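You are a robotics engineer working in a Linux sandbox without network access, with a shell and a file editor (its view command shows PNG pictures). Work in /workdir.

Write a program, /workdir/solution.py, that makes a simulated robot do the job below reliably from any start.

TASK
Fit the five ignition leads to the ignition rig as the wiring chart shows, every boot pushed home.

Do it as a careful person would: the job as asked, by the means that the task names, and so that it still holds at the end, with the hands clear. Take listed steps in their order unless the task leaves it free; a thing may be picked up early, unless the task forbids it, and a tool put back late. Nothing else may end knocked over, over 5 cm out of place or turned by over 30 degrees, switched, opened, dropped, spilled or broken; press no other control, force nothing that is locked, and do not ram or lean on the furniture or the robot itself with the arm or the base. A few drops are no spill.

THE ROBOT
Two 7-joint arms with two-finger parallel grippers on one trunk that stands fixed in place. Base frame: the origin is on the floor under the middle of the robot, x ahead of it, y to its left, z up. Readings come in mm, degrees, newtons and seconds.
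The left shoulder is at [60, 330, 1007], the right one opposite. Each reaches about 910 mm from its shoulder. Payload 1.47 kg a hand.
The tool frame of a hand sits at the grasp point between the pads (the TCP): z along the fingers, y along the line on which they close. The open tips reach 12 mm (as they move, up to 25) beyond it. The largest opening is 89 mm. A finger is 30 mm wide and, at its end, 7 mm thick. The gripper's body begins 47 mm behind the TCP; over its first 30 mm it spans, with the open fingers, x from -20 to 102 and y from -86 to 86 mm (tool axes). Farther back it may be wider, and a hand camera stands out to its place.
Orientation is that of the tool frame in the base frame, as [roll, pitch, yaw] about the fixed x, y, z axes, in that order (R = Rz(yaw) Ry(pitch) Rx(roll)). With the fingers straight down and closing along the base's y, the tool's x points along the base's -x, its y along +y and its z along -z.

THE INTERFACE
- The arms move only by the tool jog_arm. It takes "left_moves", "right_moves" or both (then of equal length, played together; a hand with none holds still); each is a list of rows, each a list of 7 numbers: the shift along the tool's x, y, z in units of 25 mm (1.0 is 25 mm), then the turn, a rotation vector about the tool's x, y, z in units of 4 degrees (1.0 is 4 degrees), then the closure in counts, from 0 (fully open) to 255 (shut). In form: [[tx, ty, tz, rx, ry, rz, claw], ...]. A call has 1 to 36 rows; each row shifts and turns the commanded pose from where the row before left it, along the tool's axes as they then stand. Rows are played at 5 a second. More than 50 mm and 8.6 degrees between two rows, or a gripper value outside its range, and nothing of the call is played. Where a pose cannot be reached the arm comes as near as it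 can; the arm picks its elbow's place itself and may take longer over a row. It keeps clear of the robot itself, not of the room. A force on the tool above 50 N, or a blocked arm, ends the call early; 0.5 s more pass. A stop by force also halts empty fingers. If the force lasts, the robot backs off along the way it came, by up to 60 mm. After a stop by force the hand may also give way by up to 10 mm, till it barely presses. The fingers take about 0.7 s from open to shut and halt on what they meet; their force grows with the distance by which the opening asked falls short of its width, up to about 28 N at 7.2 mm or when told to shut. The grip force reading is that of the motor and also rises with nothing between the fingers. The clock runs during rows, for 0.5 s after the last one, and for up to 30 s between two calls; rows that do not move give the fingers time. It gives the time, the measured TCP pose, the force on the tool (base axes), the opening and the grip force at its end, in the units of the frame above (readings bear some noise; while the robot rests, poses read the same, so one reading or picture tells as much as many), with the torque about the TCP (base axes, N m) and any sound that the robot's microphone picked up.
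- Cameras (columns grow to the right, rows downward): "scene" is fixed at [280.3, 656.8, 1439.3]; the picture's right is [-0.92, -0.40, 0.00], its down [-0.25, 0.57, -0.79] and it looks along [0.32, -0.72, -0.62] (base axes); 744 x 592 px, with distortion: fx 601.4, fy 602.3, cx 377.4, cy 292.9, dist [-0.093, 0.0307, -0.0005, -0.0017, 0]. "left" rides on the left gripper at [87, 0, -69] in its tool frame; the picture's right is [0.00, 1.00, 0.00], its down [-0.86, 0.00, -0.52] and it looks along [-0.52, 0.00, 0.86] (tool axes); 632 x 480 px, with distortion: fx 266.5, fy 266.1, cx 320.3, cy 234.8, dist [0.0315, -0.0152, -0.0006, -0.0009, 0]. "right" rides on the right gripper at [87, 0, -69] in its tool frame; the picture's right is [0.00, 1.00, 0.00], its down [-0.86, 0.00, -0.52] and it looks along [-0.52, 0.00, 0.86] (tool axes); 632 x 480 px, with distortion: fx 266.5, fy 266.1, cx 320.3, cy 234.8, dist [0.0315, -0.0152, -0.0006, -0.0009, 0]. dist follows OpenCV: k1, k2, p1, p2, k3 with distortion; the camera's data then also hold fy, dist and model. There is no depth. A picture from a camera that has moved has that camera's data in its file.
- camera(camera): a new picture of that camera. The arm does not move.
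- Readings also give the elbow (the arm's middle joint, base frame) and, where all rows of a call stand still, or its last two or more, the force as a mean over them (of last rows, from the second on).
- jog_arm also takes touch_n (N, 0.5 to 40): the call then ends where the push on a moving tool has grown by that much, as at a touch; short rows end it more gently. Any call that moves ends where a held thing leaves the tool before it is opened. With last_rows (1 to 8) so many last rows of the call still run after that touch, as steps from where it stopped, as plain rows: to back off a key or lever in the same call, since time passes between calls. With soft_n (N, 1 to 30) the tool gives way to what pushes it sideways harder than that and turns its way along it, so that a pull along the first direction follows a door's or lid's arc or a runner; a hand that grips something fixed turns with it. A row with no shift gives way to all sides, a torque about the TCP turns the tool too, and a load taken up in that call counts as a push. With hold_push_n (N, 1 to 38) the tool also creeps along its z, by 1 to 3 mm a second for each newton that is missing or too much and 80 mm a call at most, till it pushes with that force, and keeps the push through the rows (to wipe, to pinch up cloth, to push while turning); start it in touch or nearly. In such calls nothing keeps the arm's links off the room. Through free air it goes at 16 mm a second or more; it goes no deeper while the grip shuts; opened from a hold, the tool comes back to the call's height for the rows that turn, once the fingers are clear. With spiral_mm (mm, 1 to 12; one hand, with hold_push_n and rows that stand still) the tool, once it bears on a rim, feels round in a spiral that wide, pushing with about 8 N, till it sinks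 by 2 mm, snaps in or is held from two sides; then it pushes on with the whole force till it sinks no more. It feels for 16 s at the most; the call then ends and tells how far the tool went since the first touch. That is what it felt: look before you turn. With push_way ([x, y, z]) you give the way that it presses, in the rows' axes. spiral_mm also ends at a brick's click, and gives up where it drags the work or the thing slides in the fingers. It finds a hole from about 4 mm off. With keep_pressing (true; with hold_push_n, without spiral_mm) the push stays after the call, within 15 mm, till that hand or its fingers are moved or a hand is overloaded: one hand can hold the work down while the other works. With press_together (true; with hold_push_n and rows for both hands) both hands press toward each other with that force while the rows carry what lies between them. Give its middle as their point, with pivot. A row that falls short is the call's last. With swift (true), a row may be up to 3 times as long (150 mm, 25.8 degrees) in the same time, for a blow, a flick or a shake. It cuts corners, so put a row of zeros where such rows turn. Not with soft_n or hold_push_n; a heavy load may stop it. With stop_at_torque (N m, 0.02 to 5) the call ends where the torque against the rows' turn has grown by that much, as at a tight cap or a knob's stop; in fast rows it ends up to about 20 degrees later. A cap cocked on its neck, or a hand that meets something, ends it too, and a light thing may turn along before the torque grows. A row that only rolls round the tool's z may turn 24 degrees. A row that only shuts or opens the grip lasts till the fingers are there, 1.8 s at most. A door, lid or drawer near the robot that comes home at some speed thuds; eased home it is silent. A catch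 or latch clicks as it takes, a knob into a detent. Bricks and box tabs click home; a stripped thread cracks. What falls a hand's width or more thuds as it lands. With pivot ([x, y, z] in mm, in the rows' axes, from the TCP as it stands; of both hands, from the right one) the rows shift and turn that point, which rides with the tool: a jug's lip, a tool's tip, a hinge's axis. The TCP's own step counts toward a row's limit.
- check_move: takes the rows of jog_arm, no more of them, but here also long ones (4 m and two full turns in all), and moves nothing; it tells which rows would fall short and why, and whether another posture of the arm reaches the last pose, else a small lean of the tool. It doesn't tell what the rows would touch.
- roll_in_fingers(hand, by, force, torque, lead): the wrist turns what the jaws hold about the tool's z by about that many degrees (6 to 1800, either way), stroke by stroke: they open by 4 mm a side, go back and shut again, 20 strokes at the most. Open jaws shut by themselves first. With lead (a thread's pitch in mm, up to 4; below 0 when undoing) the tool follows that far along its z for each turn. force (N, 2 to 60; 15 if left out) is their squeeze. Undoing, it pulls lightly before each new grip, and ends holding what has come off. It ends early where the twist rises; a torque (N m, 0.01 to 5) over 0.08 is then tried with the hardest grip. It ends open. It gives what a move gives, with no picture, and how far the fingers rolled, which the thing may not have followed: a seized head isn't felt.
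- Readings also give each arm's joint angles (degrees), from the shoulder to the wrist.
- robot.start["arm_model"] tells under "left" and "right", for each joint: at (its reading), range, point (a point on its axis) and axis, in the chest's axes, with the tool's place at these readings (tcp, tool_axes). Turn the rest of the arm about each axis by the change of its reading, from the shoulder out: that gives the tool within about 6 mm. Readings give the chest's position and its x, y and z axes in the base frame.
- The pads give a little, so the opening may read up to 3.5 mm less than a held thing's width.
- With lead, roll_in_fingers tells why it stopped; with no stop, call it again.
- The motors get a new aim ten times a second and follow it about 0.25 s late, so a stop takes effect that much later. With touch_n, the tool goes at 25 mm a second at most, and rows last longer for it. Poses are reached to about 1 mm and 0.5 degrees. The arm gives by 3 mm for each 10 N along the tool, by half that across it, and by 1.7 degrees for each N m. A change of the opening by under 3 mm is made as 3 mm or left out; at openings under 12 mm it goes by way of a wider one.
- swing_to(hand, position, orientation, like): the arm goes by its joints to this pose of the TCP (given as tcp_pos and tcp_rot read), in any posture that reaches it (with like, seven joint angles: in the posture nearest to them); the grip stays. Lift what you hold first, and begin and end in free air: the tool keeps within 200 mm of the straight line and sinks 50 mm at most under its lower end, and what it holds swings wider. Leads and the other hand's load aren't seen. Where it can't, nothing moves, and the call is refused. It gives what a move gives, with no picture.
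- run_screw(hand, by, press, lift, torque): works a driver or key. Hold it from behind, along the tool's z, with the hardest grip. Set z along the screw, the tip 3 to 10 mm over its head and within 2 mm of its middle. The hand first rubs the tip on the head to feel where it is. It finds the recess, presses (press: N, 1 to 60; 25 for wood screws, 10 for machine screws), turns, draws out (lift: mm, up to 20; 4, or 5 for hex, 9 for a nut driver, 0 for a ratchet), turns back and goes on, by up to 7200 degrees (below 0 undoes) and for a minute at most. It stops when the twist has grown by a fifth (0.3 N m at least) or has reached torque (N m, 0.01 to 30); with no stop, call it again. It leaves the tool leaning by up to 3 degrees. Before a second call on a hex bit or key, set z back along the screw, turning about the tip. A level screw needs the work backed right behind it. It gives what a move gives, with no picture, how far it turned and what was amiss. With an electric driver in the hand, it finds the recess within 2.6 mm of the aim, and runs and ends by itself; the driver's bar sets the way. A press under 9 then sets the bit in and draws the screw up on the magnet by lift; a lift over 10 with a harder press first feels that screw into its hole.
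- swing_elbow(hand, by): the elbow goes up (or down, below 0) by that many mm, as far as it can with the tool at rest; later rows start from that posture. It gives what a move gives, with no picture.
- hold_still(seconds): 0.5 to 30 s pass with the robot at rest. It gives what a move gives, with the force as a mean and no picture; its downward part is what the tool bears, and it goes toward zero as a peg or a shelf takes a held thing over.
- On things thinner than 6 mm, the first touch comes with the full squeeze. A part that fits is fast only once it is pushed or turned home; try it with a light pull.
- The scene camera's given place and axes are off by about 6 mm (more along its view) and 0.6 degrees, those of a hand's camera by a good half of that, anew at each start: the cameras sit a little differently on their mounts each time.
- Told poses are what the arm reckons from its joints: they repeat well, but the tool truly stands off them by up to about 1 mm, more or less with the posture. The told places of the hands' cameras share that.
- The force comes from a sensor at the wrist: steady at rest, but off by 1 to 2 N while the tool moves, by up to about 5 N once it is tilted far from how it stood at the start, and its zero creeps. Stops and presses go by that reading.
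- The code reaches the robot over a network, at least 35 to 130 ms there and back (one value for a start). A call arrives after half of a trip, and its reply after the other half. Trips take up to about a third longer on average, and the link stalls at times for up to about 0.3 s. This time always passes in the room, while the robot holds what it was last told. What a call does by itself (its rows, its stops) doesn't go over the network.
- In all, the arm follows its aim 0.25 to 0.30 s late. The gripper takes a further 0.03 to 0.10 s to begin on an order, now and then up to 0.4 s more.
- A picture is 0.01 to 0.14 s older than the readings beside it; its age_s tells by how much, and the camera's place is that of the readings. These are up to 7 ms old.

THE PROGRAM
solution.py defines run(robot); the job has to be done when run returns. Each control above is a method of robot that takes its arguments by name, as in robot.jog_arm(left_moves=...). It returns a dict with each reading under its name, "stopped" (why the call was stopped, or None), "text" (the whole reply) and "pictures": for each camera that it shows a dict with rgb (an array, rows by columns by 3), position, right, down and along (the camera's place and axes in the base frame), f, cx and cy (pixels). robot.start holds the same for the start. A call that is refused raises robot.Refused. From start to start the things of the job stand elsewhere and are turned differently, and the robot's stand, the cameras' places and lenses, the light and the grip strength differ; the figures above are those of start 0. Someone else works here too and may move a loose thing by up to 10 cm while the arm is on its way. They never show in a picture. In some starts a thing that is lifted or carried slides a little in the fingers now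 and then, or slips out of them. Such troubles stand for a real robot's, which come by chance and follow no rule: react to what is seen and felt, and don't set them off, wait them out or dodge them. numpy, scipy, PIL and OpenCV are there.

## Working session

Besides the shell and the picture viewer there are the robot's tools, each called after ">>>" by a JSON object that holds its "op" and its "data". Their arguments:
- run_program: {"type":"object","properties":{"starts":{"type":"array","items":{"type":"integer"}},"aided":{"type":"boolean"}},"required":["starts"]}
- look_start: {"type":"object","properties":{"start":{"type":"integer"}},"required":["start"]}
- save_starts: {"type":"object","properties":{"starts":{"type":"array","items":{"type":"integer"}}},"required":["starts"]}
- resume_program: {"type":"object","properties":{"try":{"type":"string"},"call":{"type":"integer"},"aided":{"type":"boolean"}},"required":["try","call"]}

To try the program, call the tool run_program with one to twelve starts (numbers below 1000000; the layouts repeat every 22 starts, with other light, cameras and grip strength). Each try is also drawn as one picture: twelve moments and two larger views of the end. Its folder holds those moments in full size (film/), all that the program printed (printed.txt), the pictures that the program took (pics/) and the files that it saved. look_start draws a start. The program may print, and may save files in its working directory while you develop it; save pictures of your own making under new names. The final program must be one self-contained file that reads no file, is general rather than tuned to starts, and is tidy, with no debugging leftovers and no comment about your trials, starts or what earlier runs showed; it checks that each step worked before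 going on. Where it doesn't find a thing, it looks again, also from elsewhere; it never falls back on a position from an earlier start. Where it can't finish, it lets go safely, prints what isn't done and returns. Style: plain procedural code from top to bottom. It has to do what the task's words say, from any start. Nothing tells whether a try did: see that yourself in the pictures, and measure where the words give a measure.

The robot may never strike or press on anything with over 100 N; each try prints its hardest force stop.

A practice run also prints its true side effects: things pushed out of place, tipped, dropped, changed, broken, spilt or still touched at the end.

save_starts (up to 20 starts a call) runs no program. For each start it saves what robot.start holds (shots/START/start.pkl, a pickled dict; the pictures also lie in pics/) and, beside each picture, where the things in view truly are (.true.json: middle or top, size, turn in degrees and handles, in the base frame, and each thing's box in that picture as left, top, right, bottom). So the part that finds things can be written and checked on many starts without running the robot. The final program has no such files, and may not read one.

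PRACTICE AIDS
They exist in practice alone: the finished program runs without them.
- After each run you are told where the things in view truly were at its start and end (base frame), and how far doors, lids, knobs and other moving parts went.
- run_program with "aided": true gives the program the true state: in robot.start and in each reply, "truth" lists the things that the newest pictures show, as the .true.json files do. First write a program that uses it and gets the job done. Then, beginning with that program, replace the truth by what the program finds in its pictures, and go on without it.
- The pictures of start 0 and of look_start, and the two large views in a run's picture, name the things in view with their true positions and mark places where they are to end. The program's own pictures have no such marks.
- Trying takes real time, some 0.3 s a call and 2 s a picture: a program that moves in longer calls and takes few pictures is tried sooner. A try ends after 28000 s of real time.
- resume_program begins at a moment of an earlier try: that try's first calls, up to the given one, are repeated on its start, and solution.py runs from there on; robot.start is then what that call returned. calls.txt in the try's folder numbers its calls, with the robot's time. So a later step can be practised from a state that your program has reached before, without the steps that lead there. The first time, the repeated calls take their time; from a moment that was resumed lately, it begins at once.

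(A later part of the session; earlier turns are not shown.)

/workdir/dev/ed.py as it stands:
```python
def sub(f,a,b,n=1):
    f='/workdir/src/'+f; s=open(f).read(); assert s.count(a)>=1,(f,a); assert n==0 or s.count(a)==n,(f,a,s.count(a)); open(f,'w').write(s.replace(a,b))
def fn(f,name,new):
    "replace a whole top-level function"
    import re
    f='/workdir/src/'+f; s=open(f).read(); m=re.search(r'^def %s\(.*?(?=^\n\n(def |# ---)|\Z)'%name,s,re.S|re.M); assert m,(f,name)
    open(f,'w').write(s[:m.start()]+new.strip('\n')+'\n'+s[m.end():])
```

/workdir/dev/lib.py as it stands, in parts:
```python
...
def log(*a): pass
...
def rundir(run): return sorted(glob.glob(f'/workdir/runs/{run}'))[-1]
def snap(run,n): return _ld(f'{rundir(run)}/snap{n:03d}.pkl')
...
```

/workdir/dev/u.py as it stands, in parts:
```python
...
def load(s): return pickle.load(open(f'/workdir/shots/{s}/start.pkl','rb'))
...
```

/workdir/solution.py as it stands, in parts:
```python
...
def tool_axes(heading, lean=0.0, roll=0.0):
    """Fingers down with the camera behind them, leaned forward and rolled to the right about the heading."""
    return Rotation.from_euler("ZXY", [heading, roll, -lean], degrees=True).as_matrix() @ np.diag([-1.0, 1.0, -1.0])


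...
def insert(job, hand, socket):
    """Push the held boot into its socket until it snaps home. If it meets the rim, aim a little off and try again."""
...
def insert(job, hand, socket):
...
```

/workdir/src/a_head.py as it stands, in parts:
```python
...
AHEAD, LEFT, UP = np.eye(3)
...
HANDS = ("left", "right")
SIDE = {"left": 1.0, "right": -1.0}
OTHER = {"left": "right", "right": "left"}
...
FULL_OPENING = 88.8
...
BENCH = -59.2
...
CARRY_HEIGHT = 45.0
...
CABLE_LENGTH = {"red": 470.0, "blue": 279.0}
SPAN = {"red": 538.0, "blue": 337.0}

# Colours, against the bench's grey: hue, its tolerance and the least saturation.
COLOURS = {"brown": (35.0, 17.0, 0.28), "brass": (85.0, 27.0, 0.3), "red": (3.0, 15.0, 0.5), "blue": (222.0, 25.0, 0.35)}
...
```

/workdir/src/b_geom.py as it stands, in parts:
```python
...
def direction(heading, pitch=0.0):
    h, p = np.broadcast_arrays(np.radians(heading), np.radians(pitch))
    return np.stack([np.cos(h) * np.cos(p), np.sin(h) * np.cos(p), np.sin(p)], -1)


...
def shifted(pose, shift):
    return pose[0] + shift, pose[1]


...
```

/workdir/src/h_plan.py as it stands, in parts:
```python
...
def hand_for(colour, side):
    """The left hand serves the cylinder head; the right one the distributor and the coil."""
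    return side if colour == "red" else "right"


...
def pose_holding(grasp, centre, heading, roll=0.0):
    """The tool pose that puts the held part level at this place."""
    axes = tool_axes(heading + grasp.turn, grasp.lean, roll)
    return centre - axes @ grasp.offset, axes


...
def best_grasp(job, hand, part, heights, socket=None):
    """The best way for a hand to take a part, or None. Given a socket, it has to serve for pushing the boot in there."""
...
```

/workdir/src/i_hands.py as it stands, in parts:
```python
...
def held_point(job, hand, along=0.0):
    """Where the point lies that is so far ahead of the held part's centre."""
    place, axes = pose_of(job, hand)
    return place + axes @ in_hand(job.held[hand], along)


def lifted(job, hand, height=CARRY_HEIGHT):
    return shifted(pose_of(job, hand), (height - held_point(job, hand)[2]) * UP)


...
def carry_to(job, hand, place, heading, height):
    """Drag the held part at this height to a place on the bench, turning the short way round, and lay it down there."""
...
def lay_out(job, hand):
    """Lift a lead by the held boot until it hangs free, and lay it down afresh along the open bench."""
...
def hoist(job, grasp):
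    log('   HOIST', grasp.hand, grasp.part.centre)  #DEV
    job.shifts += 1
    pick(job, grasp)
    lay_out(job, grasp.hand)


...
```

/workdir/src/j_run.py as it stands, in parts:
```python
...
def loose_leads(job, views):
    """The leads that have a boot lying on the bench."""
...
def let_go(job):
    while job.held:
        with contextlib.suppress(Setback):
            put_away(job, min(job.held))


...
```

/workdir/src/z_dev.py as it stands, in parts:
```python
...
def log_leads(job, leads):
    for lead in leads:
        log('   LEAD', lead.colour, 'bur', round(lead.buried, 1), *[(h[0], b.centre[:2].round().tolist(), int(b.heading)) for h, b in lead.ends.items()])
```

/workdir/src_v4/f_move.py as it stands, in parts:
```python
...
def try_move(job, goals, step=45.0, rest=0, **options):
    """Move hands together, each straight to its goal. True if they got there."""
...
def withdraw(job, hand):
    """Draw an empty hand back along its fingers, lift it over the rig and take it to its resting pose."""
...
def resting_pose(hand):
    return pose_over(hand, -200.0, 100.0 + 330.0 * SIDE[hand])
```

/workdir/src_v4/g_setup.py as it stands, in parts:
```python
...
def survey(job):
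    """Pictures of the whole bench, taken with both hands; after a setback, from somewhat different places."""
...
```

```bash
cd /workdir && cat src/c_rig.py src/d_chart.py src/e_leads.py
```

```text
# ---------------------------------------------------------------- seeing the rig

def find_cap(view):
    """Where the rig's origin lies, judged by the distributor's round orange cap; None if that is not in view."""
    points = grid(np.arange(-240.0, 260.0, 3.0), np.arange(-340.0, 360.0, 3.0), [CAP_CENTRE[2]])
    red, green, blue = np.moveaxis(sample(view.rgb, project(view, points)) / bench_colour(view), -1, 0)
    orange = (red > 1.3 * green) & (red < 3.3 * green) & (red > 0.55) & (green < 1.9 * blue)
    x, y = np.mgrid[-63:64:3, -63:64:3]
    cap, around = np.hypot(x, y) < 38, (np.hypot(x, y) > 48) & (np.hypot(x, y) < 63) & (x > -10)
    score = cv2.filter2D(orange.astype(np.float32), -1, (cap / cap.sum() - around / around.sum()).astype(np.float32))
    return points[np.unravel_index(score.argmax(), score.shape)] - CAP_CENTRE if score.max() > 0.5 else None


def ring_match(view, socket, reach, cell):
    """How well the light ring round a socket's mouth fits at shifts (y, z) of up to reach."""
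    inner, outer = (6.1, 7.4) if socket.isdigit() else (4.0, 5.2)
    half, shifts = int((outer + 2.5) / cell), int(reach / cell)
    radius = np.hypot(*np.mgrid[-half:half + 1, -half:half + 1]) * cell
    disc = (radius < outer + 2.5).astype(np.float32)
    pattern = blurred(np.select([radius < inner, radius < outer], [0.1, 1.0], 0.3), 0.45 / cell)
    pattern = disc * (pattern - np.average(pattern, weights=disc))
    span = np.arange(-half - shifts, half + shifts + 1) * cell
    patch = sample(view.rgb, project(view, grid([0.0], SOCKETS[socket] + span, span)))
    grey = np.sqrt(patch[..., 1:].astype(np.float32).mean(-1) + 5.0)
    product, total, squares = (cv2.matchTemplate(image, kernel, cv2.TM_CCORR) for image, kernel in
                               ((grey, pattern / np.linalg.norm(pattern)), (grey, disc), (grey * grey, disc)))
    return product / np.sqrt(np.maximum(squares - total * total / disc.sum(), 0.02 * disc.sum()))


def best_shift(match, cell):
    peak = np.array(np.unravel_index(match.argmax(), match.shape))
    return np.r_[0.0, (peak - (len(match) - 1) / 2) * cell]


def find_rings(picture, error, rig, depths, headings=(0.0,)):
    """Pixels of the socket rings in a picture, and the rig's pose as this picture alone suggests it."""
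    sockets = [s for s in SOCKETS if in_picture(view_of(picture, error, rig), mouth(s), 25)]
    if not sockets:
        return {}, rig
    best, best_rig = -1.0, rig
    for depth, heading in itertools.product(depths, headings):
        trial = compose(rig, (depth * AHEAD, turn_about_z(heading)))
        view = view_of(picture, error, trial)
        total = sum(np.maximum(cv2.dilate(ring_match(view, s, 22.0, 0.6), np.ones((3, 3))), 0) ** 3 for s in sockets)
        if total.max() > best:
            best, best_rig = total.max(), compose(trial, (best_shift(total, 0.6), np.eye(3)))
    view, rings = view_of(picture, error, best_rig), {}
    for socket in sockets:
        match = ring_match(view, socket, 3.0, 0.2)
        if match.max() > 0.72 and np.abs(best_shift(match, 0.2)).max() < 2.9:
            rings[socket] = project(view, mouth(socket) + best_shift(match, 0.2))
    return rings, best_rig


def adjust(job, sightings):
    """Fit the rig's pose and the cameras' mounting errors to the rings seen. Gives the usual miss in pixels."""
    spread = np.tile([4.0, 4.0, 6.0, 0.4, 0.4, 0.4], 2)

    def misses(x):
        rows = []
        for hand, picture, rings in sightings:
            view = view_of(picture, x[4:10] if hand == "left" else x[10:], (x[:3], turn_about_z(x[3])))
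            rows += [project(view, mouth(s)) - pixel for s, pixel in rings.items()]
        return np.r_[np.ravel(rows) / 0.5, x[4:] / spread]

    start = np.r_[job.rig[0], heading_of(job.rig[1] @ AHEAD), job.camera_error["left"], job.camera_error["right"]]
    fit = least_squares(misses, start, loss="soft_l1", f_scale=1.5)
    job.rig = fit.x[:3], turn_about_z(fit.x[3])
    job.camera_error = {"left": fit.x[4:10], "right": fit.x[10:]}
    return 0.5 * float(np.median(np.abs(fit.fun[:-12])))


def kind_for(socket):
    return LONG if socket.isdigit() else SHORT


def standing_out(views, socket):
    """How far the boot in a socket stands out beyond home, judged by where its cable begins; None if there is none."""
    kind, view = kind_for(socket), min(views, key=lambda view: length(view.place - mouth(socket)))
    outs = np.arange(-8.0, 20.0, 0.25)
    top = mouth(socket) + CABLE.radius * unit((view.place - mouth(socket)) * [0.0, 1.0, 1.0])
    line = project(view, top + grid(kind.tail - kind.front - outs, [-1.5, 0.0, 1.5], [0.0]))
    colours, shares = sample(view.rgb, line).mean(1), sample(view.shares, line).mean(1)
    change = length(colours - colours[:12].mean(0))
    edge = np.argmax(change > 0.5 * change.max())
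    body = sample(view.shares, project(view, mouth(socket) + grid(np.arange(-28.0, -15.0), np.arange(-6.0, 7.0), [4.0])))
    cable = shares[edge:edge + 30, RED if socket in RED_SOCKETS else BLUE]
    return outs[edge] if body[..., BROWN].mean() + shares[:12, BROWN].mean() + cable.mean() > 1.3 else None


def level_stretches(view, heading):
    """The ends (left, right) of the level red lines on a chart that stands behind the rig, turned by heading."""
    cell = 0.5
    sheet = grid([0.0], np.arange(380.0, -380.0, -cell), np.arange(80.0, -170.0, -cell)).transpose(1, 0, 2)
    axes = Rotation.from_euler("ZY", [heading, CHART_LEAN], degrees=True).as_matrix()
    pixels = project(view, CHART_CENTRE + sheet @ axes.T)
    red, green, blue = np.moveaxis(sample(view.rgb, pixels) / bench_colour(view), -1, 0).astype(np.float32)
    paper = cv2.morphologyEx(blue, cv2.MORPH_CLOSE, np.ones((15, 1)))
    ink = (paper > 0.7) & (green < 0.85 * paper) & (red > 1.25 * green) & (green < 1.3 * blue)
    level = cv2.morphologyEx(ink.astype(np.uint8), cv2.MORPH_OPEN, np.ones((1, 17)))
    level = cv2.morphologyEx(level, cv2.MORPH_CLOSE, np.ones((1, 29)))
    if 'save' in globals(): save('dbg%d' % heading, (level * 155 + ink * 100).astype(np.uint8))  #DEV
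    return [(x * cell, (x + width) * cell) for x, y, width, height, _ in cv2.connectedComponentsWithStats(level)[2][1:]
            if width * cell > 45 and height < 10 + 0.08 * width and ink[y:y + height, x:x + width].any(0).mean() > 0.85]


def wiring_in(view):
    """The pairs (tower, cylinder) that the chart's red wires join, or None if they cannot be made out.

    Each wire drops from a cylinder, runs level and rises to a tower. The chart is drawn to scale, so the ends
    of the level stretches have to be spaced like the sockets.
    """
    places = np.array([SOCKETS[socket] for socket in "1234ABCD"])
    for heading in (0.0, 7.0, -7.0, 14.0, -14.0):
        wires = level_stretches(view, heading)
        if len(wires) != 4:
            continue
        ends = np.sort(np.ravel(wires))
        miss = np.abs(np.polyval(np.polyfit(ends, places, 1), ends) - places).max()
        pairs = ["1234ABCD"[np.sum(ends < right)] + "1234ABCD"[np.sum(ends < left)] for left, right in wires]
        log('chart', heading, round(miss, 1), pairs)  #DEV
        if miss < 9.0 and all(tower.isalpha() and cylinder.isdigit() for tower, cylinder in pairs):
            return sorted(map(tuple, pairs))
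    return None


# ---------------------------------------------------------------- seeing the leads

def bench_map(views):
    """The colour shares on the bench as seen from above, each cell from the camera that is nearest over it."""
    points = grid(MAP_X, MAP_Y, [MAP_HEIGHT])
    shares, nearest = np.zeros(points.shape[:2] + (8,), np.float32), np.full(points.shape[:2], np.inf)
    for view in views:
        distance = np.where(in_picture(view, points, 2), length(points - view.place), np.inf)
        shares[distance < nearest] = sample(view.shares, project(view, points))[distance < nearest]
        nearest = np.minimum(distance, nearest)
    return shares


def cells_of(points):
    """Row and column of points on the map of the bench."""
    return (np.clip(np.rint(points[..., 0] - MAP_X[0]), 0, len(MAP_X) - 1).astype(int),
            np.clip(np.rint(points[..., 1] - MAP_Y[0]), 0, len(MAP_Y) - 1).astype(int))


def patch_mean(image, centres, headings, alongs, acrosses):
    """The mean of a map over points that are laid out along and across each heading from its centre."""
    offsets = grid(alongs, acrosses, [0.0]).reshape(-1, 3)
    points = (centres[..., None, :] + offsets[:, :1] * direction(headings)[..., None, :]
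              + offsets[:, 1:2] * direction(headings + 90.0)[..., None, :])
    return image[cells_of(points)].mean(-1)


def boot_scores(shares, kind, centres, headings):
    """How much the map looks like a boot of this kind at each place, up to about 1."""
    brown, cable = shares[..., BROWN], shares[..., RED] + shares[..., BLUE]
    body = np.linspace(kind.rear + 2, kind.front - 2, 7)
    nose = np.linspace(kind.front + 3, kind.front + 10, 3)
    neck = np.linspace(kind.tail + 2, kind.rear - 5, 2)
    brass = patch_mean(shares[..., BRASS], centres, headings, nose, [-1.5, 1.5])
    return (0.55 * patch_mean(brown, centres, headings, body, np.linspace(2.5 - kind.radius, kind.radius - 2.5, 3))
            + 0.12 * patch_mean(brown, centres, headings, neck, [-1.5, 1.5])
            + 0.18 * patch_mean(cable, centres, headings, kind.tail - np.array([3.0, 6.0, 10.0]), [-1.0, 1.0])
            + 0.15 * (brass if kind == SHORT else 1.0 - 2.0 * brass)
            - 0.25 * patch_mean(brown, centres, headings, nose, [-4.0, 0.0, 4.0])
            - 0.15 * patch_mean(brown, centres, headings, neck, [-7.5, 7.5])
            - 0.3 * patch_mean(brown, centres, headings, body, [-kind.radius - 2.5, kind.radius + 2.5]))


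def find_boots(shares):
    """The loose boots on a map of the bench."""
    points = grid(MAP_X, MAP_Y, [MAP_HEIGHT])
    solid = (cv2.blur(shares[..., BROWN], (9, 9)) > 0.4) & (cv2.blur(shares[..., BROWN], (51, 51)) < 0.7)
    solid &= (points[..., 0] < 5.0) | (points[..., 1] < -190.0) | (points[..., 1] > 395.0)
    centres, headings = points[::2, ::2][solid[::2, ::2]], np.arange(-180.0, 180.0, 6.0)
    scores = np.array([[boot_scores(shares, kind, centres, np.full(len(centres), heading)) for heading in headings]
                       for kind in (LONG, SHORT)])
    boots = []
    while scores.size and scores.max() > 0.62:
        kind, heading, centre = np.unravel_index(scores.argmax(), scores.shape)
        boot = SimpleNamespace(kind=(LONG, SHORT)[kind], centre=centres[centre].copy(), heading=headings[heading], pitch=0.0)
        boot.centre[2] = BENCH + boot.kind.radius
        behind = boot.kind.tail - np.arange(2.0, 26.0)
        boot.colour = max(CHANNEL, key=lambda colour: patch_mean(
            shares[..., CHANNEL[colour]], boot.centre, boot.heading, behind, [-1.0, 1.0]))
        boot.score = scores.max()  #DEV
        boots.append(boot)
        along, across, _ = ((centres - boot.centre) @ turn_about_z(boot.heading)).T
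        scores[..., (along > boot.kind.tail) & (along < boot.kind.tip) & (np.abs(across) < 11)] = 0.0
    return boots


def point_on(boot, along):
    return boot.centre + along * direction(boot.heading, boot.pitch)


def tail_of(boot):
    return point_on(boot, boot.kind.tail)


def trace_cable(shares, boot, others):
    """Follow a boot's cable along its shine. Gives the best way (cost, path) to each of the other boots, or to none."""
    wanted, own = CABLE_LENGTH[boot.colour], shares[..., CHANNEL[boot.colour]]
    covered = np.clip(blurred(shares[..., :4].sum(-1), 1.3) - own, 0.0, 1.0)
    toll = 0.8 - 0.4 * own - 0.4 * shares[..., SHINE[boot.colour]] - 0.55 * covered
    bends = np.array([0.0, -3.5, 3.5, -8.0, 8.0, -14.0, 14.0])
    paths = tail_of(boot) + np.arange(-2.0, 3.0)[:, None, None] * direction(boot.heading + 90.0)
    headings, costs, ways = np.full(5, boot.heading + 180.0), np.zeros(5), [(np.inf, None)] * len(others)
    for count in range(1, int(wanted / PATH_STEP) + (10 if others else 1)):
        headings = (headings[:, None] + bends).ravel()
        ends = np.repeat(paths[:, -1], len(bends), 0) + PATH_STEP * direction(headings)
        costs = (costs[:, None] + (bends / 25.0) ** 2).ravel() + toll[cells_of(ends)]
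        lacking = distances(ends, np.array([tail_of(other) for other in others])) + count * PATH_STEP - wanted if others else 0.0
        order = np.argsort(costs + (np.maximum(lacking, 0.0) / 10.0) ** 2)
        states = np.c_[ends[:, :2] / 2.0, headings / 10.0].round() @ [1e6, 1e3, 1.0]
        best = order[np.sort(np.unique(states[order], return_index=True)[1])[:1000]]
        paths = np.concatenate([paths[best // len(bends)], ends[best, None]], 1)
        headings, costs = headings[best], costs[best]
        for index, other in enumerate(others):
            totals = (costs + ((count * PATH_STEP - wanted) / 8.0) ** 2 + (length(paths[:, -1] - tail_of(other)) / 5.0) ** 2
                      + (wrap(headings - other.heading) / 25.0) ** 2)
            if totals.min() < ways[index][0]:
                ways[index] = totals.min(), paths[totals.argmin()]
    return ways or [(costs[0], paths[0])]


def pair_up(shares, boots):
    """Group the boots into leads, each with its ends by their side and the path of its cable from left to right."""
    red = [boot for boot in boots if boot.colour == "red"]
    blue = sorted((boot for boot in boots if boot.colour == "blue" and boot.kind == SHORT), key=lambda boot: -boot.centre[1])
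    split = 1 if len(blue) > 1 else sum(boot.heading > 0.0 for boot in blue)
    leads = []
    for lefts, rights in (([b for b in red if b.kind == LONG], [b for b in red if b.kind == SHORT]), (blue[:split], blue[split:])):
        ways = [[trace_cable(shares, left, [right])[0] for right in rights] for left in lefts]
        costs = np.array([[min(cost, 40.0) for cost, _ in row] for row in ways]).reshape(len(lefts), len(rights))
        pairs = [(row, column) for row, column in zip(*linear_sum_assignment(costs)) if costs[row, column] < 40.0]
        for row, column in pairs:
            leads.append(SimpleNamespace(colour=lefts[row].colour, ends={"left": lefts[row], "right": rights[column]},
                                         path=ways[row][column][1]))
            leads[-1].cost = costs[row, column]  #DEV
        for side, ends, paired in (("left", lefts, [row for row, _ in pairs]), ("right", rights, [column for _, column in pairs])):
            leads += [SimpleNamespace(colour=boot.colour, ends={side: boot}, path=trace_cable(shares, boot, [])[0][1][::int(SIDE[side])])
                      for index, boot in enumerate(ends) if index not in paired]
    return leads


def points_of(lead):
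    """Points all along a lead, its boots included."""
    boots = [point_on(boot, np.arange(boot.kind.tail, boot.kind.tip, PATH_STEP)[:, None]) for boot in lead.ends.values()]
    return np.vstack([lead.path] + boots)


def distances(points, others):
    """How far each point lies from the nearest of the others, as seen from above."""
    return length(points[:, None, :2] - others[None, :, :2]).min(1)


def shaded_length(shares, lead, other):
    """How much of a lead's cable is hidden or dull next to another lead."""
    light = blurred(shares[..., SHINE[lead.colour]] + shares[..., GLOSS[lead.colour]], 1.0)[cells_of(lead.path)]
    dull = ramp(1.0 - light / max(np.percentile(light, 60), 0.1), 0.1, 0.3)
    return PATH_STEP * np.sum(dull * (distances(lead.path, points_of(other)) < 13.0))


def leads_above(shares, lead, leads):
    """About how many of the leads lie across this one: of two that cross, the lower is the more shaded."""
    return sum(ramp(shaded_length(shares, lead, other) - shaded_length(shares, other, lead), 1.0, 12.0) for other in leads)


def outline(view, boot):
    """Points just inside and just outside the outline of a boot's brown rubber, as this view sees it."""
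    kind, axis = boot.kind, direction(boot.heading, boot.pitch)
    across = unit(np.cross(axis, view.place - boot.centre))
    facing = np.cross(across, axis)
    sides = [(along, kind.radius - 0.5) for along in np.linspace(kind.rear + 2, kind.front - 2, 8)]
    sides += [(kind.tail + 2.5, 4.0), (kind.tail + 6.0, 4.3)]
    arcs = [(kind.front, kind.radius - 0.5, angle, 1.0) for angle in np.radians([-50, -33, -17, 0, 17, 33, 50])]
    arcs += [(kind.tail, CABLE.radius, angle, -1.0) for angle in np.radians([-40, -20, 0, 20, 40])]
    rows = [(along * axis + sign * radius * across, sign * across) for along, radius in sides for sign in (-1, 1)]
    rows += [(along * axis + radius * (np.cos(angle) * facing + np.sin(angle) * across), sign * axis)
             for along, radius, angle, sign in arcs]
    points, normals = map(np.array, zip(*rows))
    return boot.centre + np.stack([points - 1.2 * normals, points + 1.2 * normals])


def refine_boot(views, boot):
    """The boot's pose that fits its outline best in all these views, with the quality of that fit up to 1."""
    def placed(x):
        return SimpleNamespace(kind=boot.kind, colour=boot.colour, centre=boot.centre + x[:3],
                               heading=boot.heading + 2.0 * x[3], pitch=boot.pitch + 2.0 * x[4])

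    def misfit(x, images):
        total = 0.0
        for view, image in zip(views, images):
            inside, outside = sample(image, project(view, outline(view, placed(x))))
            total += np.mean(inside - outside) / len(views)
        return 0.0005 * (x[2] ** 2 + x[4] ** 2) - total

    x = np.zeros(5)
    for sigma, reach in ((3.0, 3.0), (0.8, 1.0)):
        images = [blurred(view.shares[..., BROWN], sigma) for view in views]
        fit = minimize(misfit, x, args=(images,), method="Nelder-Mead",
                       options={"initial_simplex": np.vstack([x, x + reach * np.eye(5)]), "xatol": 0.05, "fatol": 0.001})
        x = fit.x
    return placed(x), -fit.fun


def in_hand(grasp, along, up=0.0):
    """Points of a held part in the tool's frame: so far ahead of its centre and so far above its axis."""
    ahead, above = direction(180.0, grasp.lean + grasp.turn), direction(180.0, grasp.lean - 90.0)
    return grasp.offset + np.multiply.outer(along, ahead) + np.multiply.outer(up, above)


def edges_in_hand(view, pose, grasp):
    """The picture rows of three edges along a held boot: where its rubber begins, and where its terminal begins and ends."""
    kind = grasp.part.kind
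    alongs = np.arange(kind.tail - 22.0, kind.tip + 42.0, 0.25)
    line = in_hand(grasp, alongs)[:, None] + np.outer(np.linspace(-1.5, 1.5, 5), LEFT)
    pixels = project(view, pose[0] + line @ pose[1].T)
    colours = cv2.GaussianBlur(sample(view.rgb.astype(np.float32), pixels).mean(1), (1, 0), 2.5)
    red, green, blue = np.gradient(colours, axis=0).T
    tail = np.argmin((red if grasp.part.colour == "red" else blue) * (alongs < kind.rear + 10.0))
    front = np.argmax(green * (alongs > 0.0) * (alongs < kind.tip + 15.0))
    tip = np.argmin(green * (alongs > alongs[front]) * (alongs < alongs[front] + 30.0))
    return pixels[[tail, front, tip], 2, 1]


def correct_grasp(view, pose, grasp):
    """Bring a grasp's offset and lean in line with this view, as the boot may have tipped or slid between the fingers."""
    kind, seen = grasp.part.kind, edges_in_hand(view, pose, grasp)
    alongs = np.array([kind.tail, kind.front, kind.tip])
    ups = np.array([3.5, 5.2, 3.0] if grasp.turn else [CABLE.radius, kind.radius - 0.5, kind.terminal])

    def placed(x):
        trial = SimpleNamespace(offset=grasp.first_point + [x[0], 0.0, x[1]], lean=grasp.first_lean + x[2], turn=grasp.turn)
        trial.offset = in_hand(trial, -grasp.along)
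        return trial

    def misses(x):
        rows = project(view, pose[0] + in_hand(placed(x), alongs, ups) @ pose[1].T)[:, 1]
        return np.r_[(rows - seen) / 0.5, x / [2.0, 1.3, 15.0]]

    fit = least_squares(misses, np.zeros(3))
    log('   INHAND', fit.x, round(fit.cost, 1))  #DEV
    grasp.misfit = fit.cost  #DEV
    if fit.cost < 40.0:
        grasp.offset, grasp.lean = placed(fit.x).offset, placed(fit.x).lean
```

```bash
cd /workdir && diff src_v4/i_hands.py src/i_hands.py; cat dev/faults2.py; cat dev/exp_fetch.py; cat dev/sumlog.sh; ls runs | tail -30
```

```text
48,51c48,53
<     places = piece.centre + np.arange(-7.0, 8.0)[:, None] * direction(piece.heading + 90.0)
<     seen = patch_mean(shares[..., CHANNEL[piece.colour]], places, piece.heading, np.arange(-10.0, 11.0, 2.0), np.arange(-4.0, 5.0))
<     piece.centre = places[seen.argmax()]
<     return best_grasp(job, grasp.hand, piece, height_map(job, shares, [])) if seen.max() > 0.5 else None
---
>     places = piece.centre + np.arange(-8.0, 9.0)[:, None] * direction(piece.heading + 90.0)
>     headings, own = piece.heading + np.arange(-24.0, 25.0, 4.0), blurred(shares[..., CHANNEL[piece.colour]], 2.0)
>     seen = np.array([patch_mean(own, places, heading, np.arange(-16.0, 17.0, 2.0), [0.0]) for heading in headings])
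>     heading, place = np.unravel_index(seen.argmax(), seen.shape)
>     piece = piece_of_cable(piece.colour, places[place], headings[heading])
>     return best_grasp(job, grasp.hand, piece, height_map(job, shares, [])) if seen.max() > 0.6 else None
122a125,140
> def lay_out(job, hand):
>     """Lift a lead by the held boot until it hangs free, and lay it down afresh along the open bench."""
>     grasp = job.held[hand]
>     colour, span = grasp.part.colour, SPAN[grasp.part.colour]
>     outward = 1.0 if colour == "blue" and grasp.turn else SIDE[hand]
>     end = (140.0 if colour == "red" else -300.0) + outward * span / 2
>     start = np.clip(end - outward * (span - 170.0), *((60.0, 500.0) if hand == "left" else (-500.0, 165.0)))
>     log('   LAYOUT', hand, colour, grasp.turn, held_point(job, hand), start, end)  #DEV
>     withdraw(job, OTHER[hand])
>     try_move(job, {hand: lifted(job, hand)}, step=5.0, touch_n=8.0)
>     for y, z in ((0.7 * end + 0.3 * start, BENCH + span - 10.0), (start, BENCH + span - 60.0), (end, CARRY_HEIGHT)):
>         if not try_move(job, {hand: pose_holding(grasp, np.array([-175.0, y, z]), 90.0 * outward)}, step=5.0, touch_n=8.0):
>             break
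>     carry_to(job, hand, np.array([-175.0, end]), 90.0 * outward, CARRY_HEIGHT)
> 
> 
124,126c142
<     """Lift a red lead by one boot until it hangs free, and lay it down afresh along the open bench."""
<     hand, side = grasp.hand, SIDE[grasp.hand]
<     log('   HOIST', hand, grasp.part.centre)  #DEV
---
>     log('   HOIST', grasp.hand, grasp.part.centre)  #DEV
129,134c145,154
<     move(job, {hand: lifted(job, hand)}, step=5.0, touch_n=8.0)
<     spot = np.array([-180.0, 140.0 + 275.0 * side, CARRY_HEIGHT])
<     for y, z in ((130.0 + 180.0 * side, 470.0), (110.0, 410.0), spot[1:]):
<         if not try_move(job, {hand: pose_holding(job.held[hand], np.array([spot[0], y, z]), 90.0 * side)}, step=5.0, touch_n=8.0):
<             break
<     carry_to(job, hand, spot, 90.0 * side, CARRY_HEIGHT)
---
>     lay_out(job, grasp.hand)
> 
> 
> def fetch(job, grasp, anchor):
>     """Swing a cable that hangs from the anchor socket over the bench's edge back on to the bench, nearly taut so that it stays."""
>     hand, tail = grasp.hand, mouth(anchor) - 45.0 * AHEAD
>     log('   FETCH', grasp.part.centre, grasp.part.heading)  #DEV
>     pick(job, grasp)
>     place = tail + min(length((grasp.part.centre - tail)[:2]) + 7.0, 250.0) * direction(133.0 * SIDE[hand])
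>     carry_to(job, hand, place, 97.0 * SIDE[hand], BENCH + 115.0)
151c171,174
<     carry_to(job, hand, spot_aside(job, grasp), 75.0 * SIDE[hand] + grasp.turn, CARRY_HEIGHT)
---
>     anchors = job.seated & set(job.sockets.values()) - {grasp.socket}
>     if anchors or len(job.held) == 2:
>         return carry_to(job, hand, *spot_aside(job, grasp, anchors), CARRY_HEIGHT)
>     lay_out(job, hand)
180d202
<         return 0.0
207c229
<     """Push the held boot home in its socket. If it meets the rim, aim a little off and try again."""
---
>     """Push the held boot into its socket until it snaps home. If it meets the rim, aim a little off and try again."""
209c231
<     for left, up in AIMS:
---
>     for attempt, (left, up) in enumerate(AIMS):
212c234,235
<         if push_home(job, hand, socket) < 3.0:
---
>         lacking = push_home(job, hand, socket)
>         if socket in job.snapped or (attempt >= 2 and lacking < 3.0):
240c263
<     """Pull a boot out and drag it far to the side, which brings the rest of its lead out into the open."""
---
>     """Pull out the one seated boot of a lead, and lay the whole lead out in the open."""
244c267
<     carry_to(job, hand, np.array([-100.0, 35.0 + 415.0 * SIDE[hand]]), 80.0 * SIDE[hand], CARRY_HEIGHT)
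---
>     lay_out(job, hand)
271c294,298
<         job.failures += [held_point(job, hand) for hand in grasps]
---
>         for hand in grasps:
>             nudge(job, hand, min(450.0 - held_point(job, hand)[1], 0.0) * LEFT, step=5.0, touch_n=8.0)
>             job.failures.append(held_point(job, hand))
>             job.strangers.append(held_point(job, hand))
>             lay_down(job, hand)


TABLES = [{"4": ["over"], "D": ["over"], "1": ["unplug"], "coil": ["unplug"]},
          {"C": ["high"], "3": ["over"], "2": ["unplug"], "1": ["over"], "middle": ["over"]},
          {"C": ["drop"], "B": ["fail"], "3": ["drop"], "2": ["high"], "A": ["drop"], "middle": ["fail"], "coil": ["high"]}]
FAULTS = {}
plain_insert, plain_run = insert, run


def run(robot):
    import os
    FAULTS.update(TABLES[int(os.path.basename(os.getcwd()).split("start")[-1]) % 3] if "start" in os.getcwd() else TABLES[int(abs(robot.start["left_tcp_pos"][0]) * 10) % 3])
    log("FAULTS", FAULTS, os.getcwd())
    plain_run(robot)


def insert(job, hand, socket):
    if FAULTS.get(socket):
        fault = FAULTS[socket].pop(0)
        log('   FAULT', socket, fault)
        if fault in ("drop", "fail"):
            line_up(job, hand, socket)
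        if fault == "fail":
            job.held[hand].socket = socket
            raise Setback("injected failure")
        if fault == "over":
            y = 330.0 if hand == "left" else -120.0
            try_move(job, {hand: pose_holding(job.held[hand], np.array([-250.0, y, 45.0]), 100.0 * SIDE[hand] + job.held[hand].turn)}, step=5.0, touch_n=8.0)
            try_move(job, {hand: pose_holding(job.held[hand], np.array([-370.0, y - 100.0 * SIDE[hand], -10.0]), 160.0 * SIDE[hand] + job.held[hand].turn)}, step=5.0, touch_n=8.0)
        if fault == "unplug":
            job.tries[socket] = 9
        set_opening(job, hand, 30.0)
        job.robot.hold_still(seconds=1.5)
        nudge(job, hand, 40.0 * UP)
        set_opening(job, hand, 0.0)
        log('   FAULT did not drop')
    plain_insert(job, hand, socket)


def run(robot):
    job = SimpleNamespace(robot=robot, reading=robot.hold_still(seconds=0.5), rig=(np.array([619.3504120435715, -115.37125089803726, 798.2210974235393]), np.array([[0.9999996529080365, 0.000833176935907678, 0.0], [-0.000833176935907678, 0.9999996529080365, -0.0], [-0.0, 0.0, 0.9999999999999999]])), held={}, seated=set(SOCKETS)-{"coil"}, snapped=set(),
                          opening={hand: FULL_OPENING for hand in HANDS}, camera_error={"left": np.array([-1.3326626683772431, 1.0934270096924918, -2.7038758441007147, 0.032885197902446296, 0.16057046123536567, 0.29132499717187743]), "right": np.array([3.1315785398855898, 3.521765681788963, 3.259222502086163, -0.06600225557487513, -0.2272634689666012, -0.04148034720168142])},
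                          shares=None, heights=None, sockets={"left": "middle", "right": "coil"}, failures=[], strangers=[], snaps=0, shifts=0, setbacks=0,
                          tries=Counter(), pushes=Counter(), chance=np.random.default_rng(0))
    def see():
        withdraw(job, "right")
        views = []
        for y in (-10.0, -230.0):
            try_move(job, {"right": pose_over("right", -200.0, y)}, rest=1)
            views.append(look(job, "right"))
        return [l for l in loose_leads(job, views) if l.colour == "blue"]
    last = None
    for x, y, heading in VARIANTS:
        try:
            leads = see()
            print(last, [(b.centre.round(), b.heading) for l in leads for b in l.ends.values()])
            if leads:
                pick(job, best_grasp(job, "right", list(leads[0].ends.values())[0], job.heights))
                move(job, {"right": lifted(job, "right", -10.0)}, step=5.0, touch_n=8.0)
                try_move(job, {"right": pose_holding(job.held["right"], np.array([-280.0, -130.0, -10.0]), -130.0)}, step=5.0, touch_n=8.0)
                try_move(job, {"right": pose_holding(job.held["right"], np.array([-335.0, job.chance.uniform(-60, 60), -35.0]), -178.0)}, step=5.0, touch_n=8.0)
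                release(job, "right")
                see()
            last = None
            g = hold_at_edge(job, "right", "blue", [])
            if g is None:
                print("no hold"); continue
            fetch(job, g, "middle")
            last = (x, y, heading, g.part.centre.round())
        except Setback as s:
            print("setback", s)
            let_go(job)
    print(last, [(b.centre.round(), b.heading) for l in see() for b in l.ends.values()])


VARIANTS = [(0, 0, 0)] * 6
#!/bin/bash
# usage: sumlog run
grep -E "^STEP|SETBACK|SHIFT|INSERT|MISSED|TAUT|UNPLUG|REFUSED" /workdir/runs/$1/log.txt | sed -E "s/\{'left': //; s/'right': //" | cut -c1-${2:-130}
016_start71
016_start72
016_start73
016_start74
016_start75
016_start76
016_start77
017_start78
017_start83
018_start105
018_start79
018_start80
018_start81
019_start82
019_start84
020_start106
020_start85
020_start86
020_start87
020_start93
020_start94
021_start106
022_start106
023_start106
024_start90
024_start91
024_start95
025_start90
025_start91
025_start95
```

```bash
cd /workdir && grep -nE "^STEP" -B2 runs/020_start106/log.txt | cut -c1-160; tail -3 runs/020_start106/calls.txt | cut -c1-200; cat dev/lib.py; cat dev/surveys.py; python - <<'E'
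import pickle, numpy as np, sys
sys.path.insert(0,'/workdir')
import solution as S
s=pickle.load(open('/workdir/shots/3/start.pkl','rb')) if __import__('os').path.exists('/workdir/shots/3/start.pkl') else None
if s:
    for j in s['arm_model']['left']['joints'] if 'joints' in s['arm_model']['left'] else s['arm_model']['left']: print(j)
print(S.tool_axes(90,0,30)[:,2], S.tool_axes(-90,0,-30)[:,2], S.tool_axes(90,20,0)[:,2])
E
```

```text
55-  #43 pic 17 right ['survey', 'next_step']
56-   OUT {}
57:STEP red 4 C 0 t 72.2
--
100-  #71 pic 23 right ['survey', 'next_step']
101-   OUT {}
102:STEP red 4 C 0 t 152.8
--
225-  #144 pic 34 right ['survey', 'next_step']
226-   OUT {'4': np.float64(0.5), 'C': np.float64(-0.25)}
227:STEP red 3 B 0 t 273.0
--
340-  #215 pic 44 right ['survey', 'next_step']
341-   OUT {'4': np.float64(0.0), 'C': np.float64(0.25), 'B': np.float64(0.5), '3': np.float64(-0.25)}
342:STEP red 2 D 0 t 395.6
--
453-  #284 pic 54 right ['survey', 'next_step']
454-   OUT {'2': np.float64(0.0), 'C': np.float64(0.0), '3': np.float64(-0.25), '4': np.float64(0.0), 'D': np.float64(-0.25), 'B': np.float64(0.5)}
455:STEP red 1 A 0 t 505.6
--
557-  #349 pic 64 right ['survey', 'next_step']
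558-   OUT {'1': np.float64(-0.25), '2': np.float64(-0.75), 'C': np.float64(-0.25), '3': np.float64(-0.5), '4': np.float64(0.0), 'D': np.float64(-0.25), 'A': np
559:STEP blue middle coil 0 t 613.8
--
577-  #364 pic 70 right ['survey', 'next_step']
578-   OUT {'1': np.float64(-0.25), '2': np.float64(-0.25), 'C': np.float64(-0.25), '3': np.float64(0.0), '4': np.float64(0.25), 'D': np.float64(-0.5), 'A': np.
579:STEP blue middle coil 0 t 642.5
--
604-  #386 pic 75 right ['survey', 'next_step']
605-   OUT {'1': np.float64(0.0), '2': np.float64(-0.75), 'C': np.float64(-0.25), '3': np.float64(-0.5), '4': np.float64(0.0), 'D': np.float64(-0.5), 'A': np.fl
606:STEP blue middle coil 0 t 690.2
--
672-  #430 pic 83 right ['survey', 'next_step']
673-   OUT {'1': np.float64(-0.5), '2': np.float64(-0.5), 'C': np.float64(-0.25), 'middle': np.float64(-0.25), '3': np.float64(-0.25), '4': np.float64(0.0), 'D'
674:STEP blue middle coil 1 t 768.8
--
701-  #454 pic 88 right ['survey', 'next_step']
702-   OUT {'1': np.float64(0.0), '2': np.float64(-0.5), 'C': np.float64(-0.5), 'middle': np.float64(-1.25), '3': np.float64(-0.25), '4': np.float64(0.25), 'D':
703:STEP blue middle coil 1 t 830.0
--
729-  #477 pic 93 right ['survey', 'next_step']
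730-   OUT {'1': np.float64(0.0), '2': np.float64(0.25), 'C': np.float64(-0.25), 'middle': np.float64(-1.25), '3': np.float64(0.25), '4': np.float64(0.5), 'D': 
731:STEP blue middle coil 1 t 884.9
--
756-  #499 pic 98 right ['survey', 'next_step']
757-   OUT {'1': np.float64(-0.25), '2': np.float64(-0.25), 'C': np.float64(0.0), 'middle': np.float64(-1.5), '3': np.float64(-0.25), '4': np.float64(0.0), 'D':
758:STEP blue middle coil 1 t 941.1
--
783-  #521 pic 103 right ['survey', 'next_step']
784-   OUT {'1': np.float64(0.0), '2': np.float64(-0.75), 'C': np.float64(-0.5), 'middle': np.float64(-1.5), '3': np.float64(-0.25), '4': np.float64(0.25), 'D':
785:STEP blue middle coil 1 t 1000.2
563 1082.9 s camera
564 1085.5 s jog_arm
565 1085.6 s camera
import sys,glob,pickle,os,time
sys.path.insert(0,'/workdir/dev')
import numpy as np,cv2
np.set_printoptions(precision=2,suppress=True,linewidth=170)
for _f in sorted(glob.glob('/workdir/src/[a-y]_*.py')):
    exec(compile(open(_f).read(),_f,'exec'),globals())
def trace(*a,**k): pass
def log(*a): pass
def log_truth(*a,**k): pass
def rundir(run): return sorted(glob.glob(f'/workdir/runs/{run}'))[-1]
def snap(run,n): return _ld(f'{rundir(run)}/snap{n:03d}.pkl')
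def _ld(f):
    r=pickle.load(open(f,'rb')); r['picture']['rgb']=cv2.imdecode(r['picture']['rgb'],1); r['file']=f
    if r['rig'] is None: r['rig']=(np.array([640.,-65,798]),0.)
    if np.ndim(r['rig'][1])==0: r['rig']=(r['rig'][0],turn_about_z(r['rig'][1]))
    v=r['view']=view_of(r['picture'],r['error'],r['rig']); v.shares=colour_shares(v.rgb,bench_colour(v))
    t=r.get('truth'); r['things']=(t['things'] if isinstance(t,dict) else t) or []
    for t in r['things']:
        if 'centre' in t: t['c']=relative(r['rig'],(np.array(t['centre'],float),np.eye(3)))[0]
    return r
def snaps(run,tag=''):
    return [_ld(f) for f in sorted(glob.glob(rundir(run)+'/snap*.pkl')) if tag in pickle.load(open(f,'rb'))['tag']]
def save(name,im): cv2.imwrite('/workdir/v/'+name+'.png',np.ascontiguousarray(im[:,:,::-1]) if im.ndim==3 else im)
def tile(ims,cols):
    W=max(i.shape[1] for i in ims);H=max(i.shape[0] for i in ims)
    ims=[np.pad(i if i.ndim==3 else np.dstack([i]*3),((0,H-i.shape[0]+2),(0,W-i.shape[1]+2),(0,0))) for i in ims]
    while len(ims)%cols: ims.append(ims[0]*0)
    return np.vstack([np.hstack(ims[i:i+cols]) for i in range(0,len(ims),cols)])
def layout_dir(L):
    return [d for d in sorted(glob.glob(f'/workdir/runs/*_start{44+L}')) if os.path.basename(d)[:3] in ('009','010','011')][0].split('/')[-1]
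def truth_boots(ss):
    return list({tuple(t['centre']):t for s in ss for t in s['things'] if 'boot' in t['name']}.values())
def rgb_map(views):
    P=grid(MAP_X,MAP_Y,[MAP_HEIGHT]); best=np.full(P.shape[:2],1e9); im=np.zeros(P.shape,np.uint8)
    for v in views:
        d=np.where(in_picture(v,P,2),length(P-v.place),2e9); m=d<best; best[m]=d[m]
        im[m]=np.clip(sample(v.rgb,project(v,P))[m]/bench_colour(v)*170,0,255)
    return im
def px(p): return (int(round(p[1]-MAP_Y[0])),int(round(p[0]-MAP_X[0])))
PAL=[(0,255,0),(255,255,0),(0,255,255),(255,0,255),(255,255,255),(0,0,0),(255,140,0),(120,0,255),(0,120,0),(0,0,120)]
def draw_leads(im,leads):
    for l,c in zip(leads,PAL*2):
        cv2.polylines(im,[np.array([px(p) for p in l.path])],False,c,2)
        for b in l.ends.values(): cv2.line(im,px(tail_of(b)),px(point_on(b,b.kind.tip)),c,3); cv2.circle(im,px(b.centre),5 if b.kind==LONG else 3,c,-1)
    return im
def upright(im,text='',sc=1.0):
    im=cv2.resize(np.ascontiguousarray(im[::-1,::-1]),None,fx=sc,fy=sc,interpolation=cv2.INTER_AREA if sc<1 else cv2.INTER_CUBIC)
    cv2.putText(im,text,(5,18),0,0.55,(0,255,0),2); return im
lib_ld=_ld
from lib import *
run=sys.argv[1]; want=[int(a) for a in sys.argv[2:]]
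fs=[f for f in sorted(glob.glob(rundir(run)+'/snap*.pkl')) if 'survey' in pickle.load(open(f,'rb'))['tag']]
ims=[]
for k in range(len(fs)//4):
    if want and k not in want: continue
    vs=[lib_ld(f)['view'] for f in fs[4*k:4*k+4]]
    ims.append(upright(rgb_map(vs),'step %d'%k,float(os.environ.get("SC",0.55))))
save('m1',tile(ims,int(os.environ.get("COLS",3))))
at
range
point
axis
slides
tcp
tool_axes
[-5.00000000e-01  1.11022302e-16 -8.66025404e-01] [-5.00000000e-01 -1.11022302e-16 -8.66025404e-01] [ 8.32667268e-17  3.42020143e-01 -9.39692621e-01]
```

```bash
cd /workdir/dev && cat ed.py && python - <<'E'
from ed import *
fn('i_hands.py','lay_out','''def lay_out(job, hand):
    """Lift a lead by the held boot until it hangs free, set its far end down beyond the loops and lay it straight from there."""
    grasp, other = job.held[hand], OTHER[hand]
    colour, span = grasp.part.colour, SPAN[grasp.part.colour]
    outward = 1.0 if colour == "blue" and grasp.turn else SIDE[hand]
    landing = LANDINGS[colour][outward > 0.0]
    log('   LAYOUT', hand, colour, grasp.turn, held_point(job, hand), landing)  #DEV
    withdraw(job, other)
    try_move(job, {other: shifted(resting_pose(other), 120.0 * SIDE[other] * LEFT)})
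    try_move(job, {hand: lifted(job, hand)}, step=5.0, touch_n=8.0)
    for beyond, height, roll in ((0.5 * span, span + 10.0, 35.0), (60.0, span + 10.0, 35.0), (span - 40.0, 100.0, 0.0)):
        place = np.array([-185.0, landing + outward * beyond, BENCH + height])
        roll *= -np.sign(direction(90.0 * outward + grasp.turn)[1])
        if not try_move(job, {hand: pose_holding(grasp, place, 90.0 * outward, roll)}, step=5.0, touch_n=8.0):
            break
    carry_to(job, hand, np.array([-175.0, landing + outward * span]), 90.0 * outward, CARRY_HEIGHT)
''')
sub('a_head.py','SPAN = {"red": 538.0, "blue": 337.0}\n','SPAN = {"red": 538.0, "blue": 337.0}\nLANDINGS = {"red": (320.0, -100.0), "blue": (-130.0, -460.0)}\n')
E
cat > /workdir/dev/mkexp.py <<'E'
# usage: mkexp.py RUN SNAP  -> prints the header of an experiment run() with that run's rig and cameras
from lib import *
s=snap(sys.argv[1],int(sys.argv[2]))
fs=sorted(glob.glob(rundir(sys.argv[1])+'/snap*.pkl'))
err={}
for f in fs[::-1]:
    r=pickle.load(open(f,'rb')); err.setdefault(r['cam'],r['error'])
    if len(err)==2: break
print(f'''

def new_job(robot):
    return SimpleNamespace(robot=robot, reading=robot.hold_still(seconds=0.5), rig=(np.array({s['rig'][0].tolist()}), np.array({s['rig'][1].tolist()})), held={{}}, seated=set({s['seated']}), snapped=set({s['seated']}),
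                          opening={{hand: FULL_OPENING for hand in HANDS}}, camera_error={{"left": np.array({err['left'].tolist()}), "right": np.array({err['right'].tolist()})}},
                          shares=None, heights=None, sockets={{}}, failures=[], strangers=[], snaps=0, shifts=0, setbacks=0,
                          tries=Counter(), pushes=Counter(), chance=np.random.default_rng(0))
''')
E
python mkexp.py 020_start106 54 > exp_head.py
cat > exp_lay.py <<'E'

def run(robot):
    job = new_job(robot)
    for colour, hand in TRIALS:
        try:
            leads = loose_leads(job, survey(job))
            log('STEP'); log_leads(job, leads)
            boots = [(side, b) for l in leads if l.colour == colour for side, b in l.ends.items()]
            boots.sort(key=lambda sb: sb[0] != hand)
            grasps = [g for g in (best_grasp(job, hand_for(colour, side), b, job.heights) for side, b in boots) if g]
            if not grasps:
                log('NOGRASP'); continue
            hoist(job, grasps[0])
        except Setback as s:
            log("SETBACK", s)
            let_go(job)
    log('STEP'); log_leads(job, loose_leads(job, survey(job)))


TRIALS = [("red", "left"), ("red", "right"), ("red", "right"), ("red", "left"), ("red", "left"), ("blue", "left"), ("blue", "right")]
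E
cat exp_head.py exp_lay.py > exp.py; cd .. && ./build.sh dev dev/exp.py; sed -n 282,286p runs/020_start106/calls.txt
```

```text
def sub(f,a,b,n=1):
    f='/workdir/src/'+f; s=open(f).read(); assert s.count(a)>=1,(f,a); assert n==0 or s.count(a)==n,(f,a,s.count(a)); open(f,'w').write(s.replace(a,b))
def fn(f,name,new):
    "replace a whole top-level function"
    import re
    f='/workdir/src/'+f; s=open(f).read(); m=re.search(r'^def %s\(.*?(?=^\n\n(def |# ---)|\Z)'%name,s,re.S|re.M); assert m,(f,name)
    open(f,'w').write(s[:m.start()]+new.strip('\n')+'\n'+s[m.end():])
1568 solution.py
282 503.2 s camera
283 505.6 s jog_arm
284 505.7 s camera
285 514.7 s jog_arm
286 514.9 s camera
```

>>> {"op": "resume_program", "data": {"try": "020_start106", "call": 284, "aided": true}}

```text
start 106: the program ran to its end; ended at 1016 s after 188 calls; force stops 0; side effects: none; picture: runs/026_start106/film.png
truly, at the start (base frame, mm): plug lead middle [404.0, 91.0, 744.0]; long boot middle [428.0, 364.0, 748.0], turned -8.0 degrees; short boot middle [386.0, -172.0, 747.0], turned -4.0 degrees; plug lead middle [470.0, -114.0, 749.0]; long boot middle [380.0, 145.0, 748.0], turned -155.0 degrees; short boot middle [533.0, -370.0, 748.0], turned 3.0 degrees; plug lead middle [445.0, -20.0, 744.0]; long boot middle [448.0, 254.0, 748.0], turned 4.0 degrees; short boot middle [440.0, -282.0, 747.0], turned 5.0 degrees; plug lead middle [525.0, 10.0, 746.0]; long boot middle [502.0, 282.0, 748.0], turned 0.0 degrees; short boot middle [599.0, -240.0, 748.0], turned 13.0 degrees; coil lead middle [557.0, -69.0, 744.0]; short boot middle [535.0, 98.0, 747.0], turned 7.0 degrees; short boot middle [576.0, -236.0, 748.0], turned 8.0 degrees
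truly, at the end (base frame, mm): plug lead middle [390.0, 215.0, 748.0]; long boot middle [340.0, 483.0, 734.0], turned -35.0 degrees; short boot middle [430.0, -45.0, 750.0], turned -4.0 degrees; plug lead middle [489.0, -14.0, 780.0]; long boot middle [607.0, 150.0, 798.0], turned 92.0 degrees; short boot middle [610.0, -175.0, 798.0], turned -88.0 degrees; plug lead middle [470.0, -2.0, 771.0]; long boot middle [607.0, 90.0, 798.0], turned -88.0 degrees; short boot middle [610.0, -85.0, 798.0], turned 94.0 degrees; plug lead middle [471.0, -61.0, 769.0]; long boot middle [606.0, 30.0, 798.0], turned -88.0 degrees; short boot middle [610.0, -145.0, 797.0], turned 94.0 degrees; coil lead middle [455.0, -419.0, 745.0]; short boot middle [444.0, -582.0, 751.0], turned 87.0 degrees; short boot middle [409.0, -265.0, 750.0], turned 36.0 degrees; box of valve collets middle [530.0, -620.0, 756.0], turned -90.0 degrees
```

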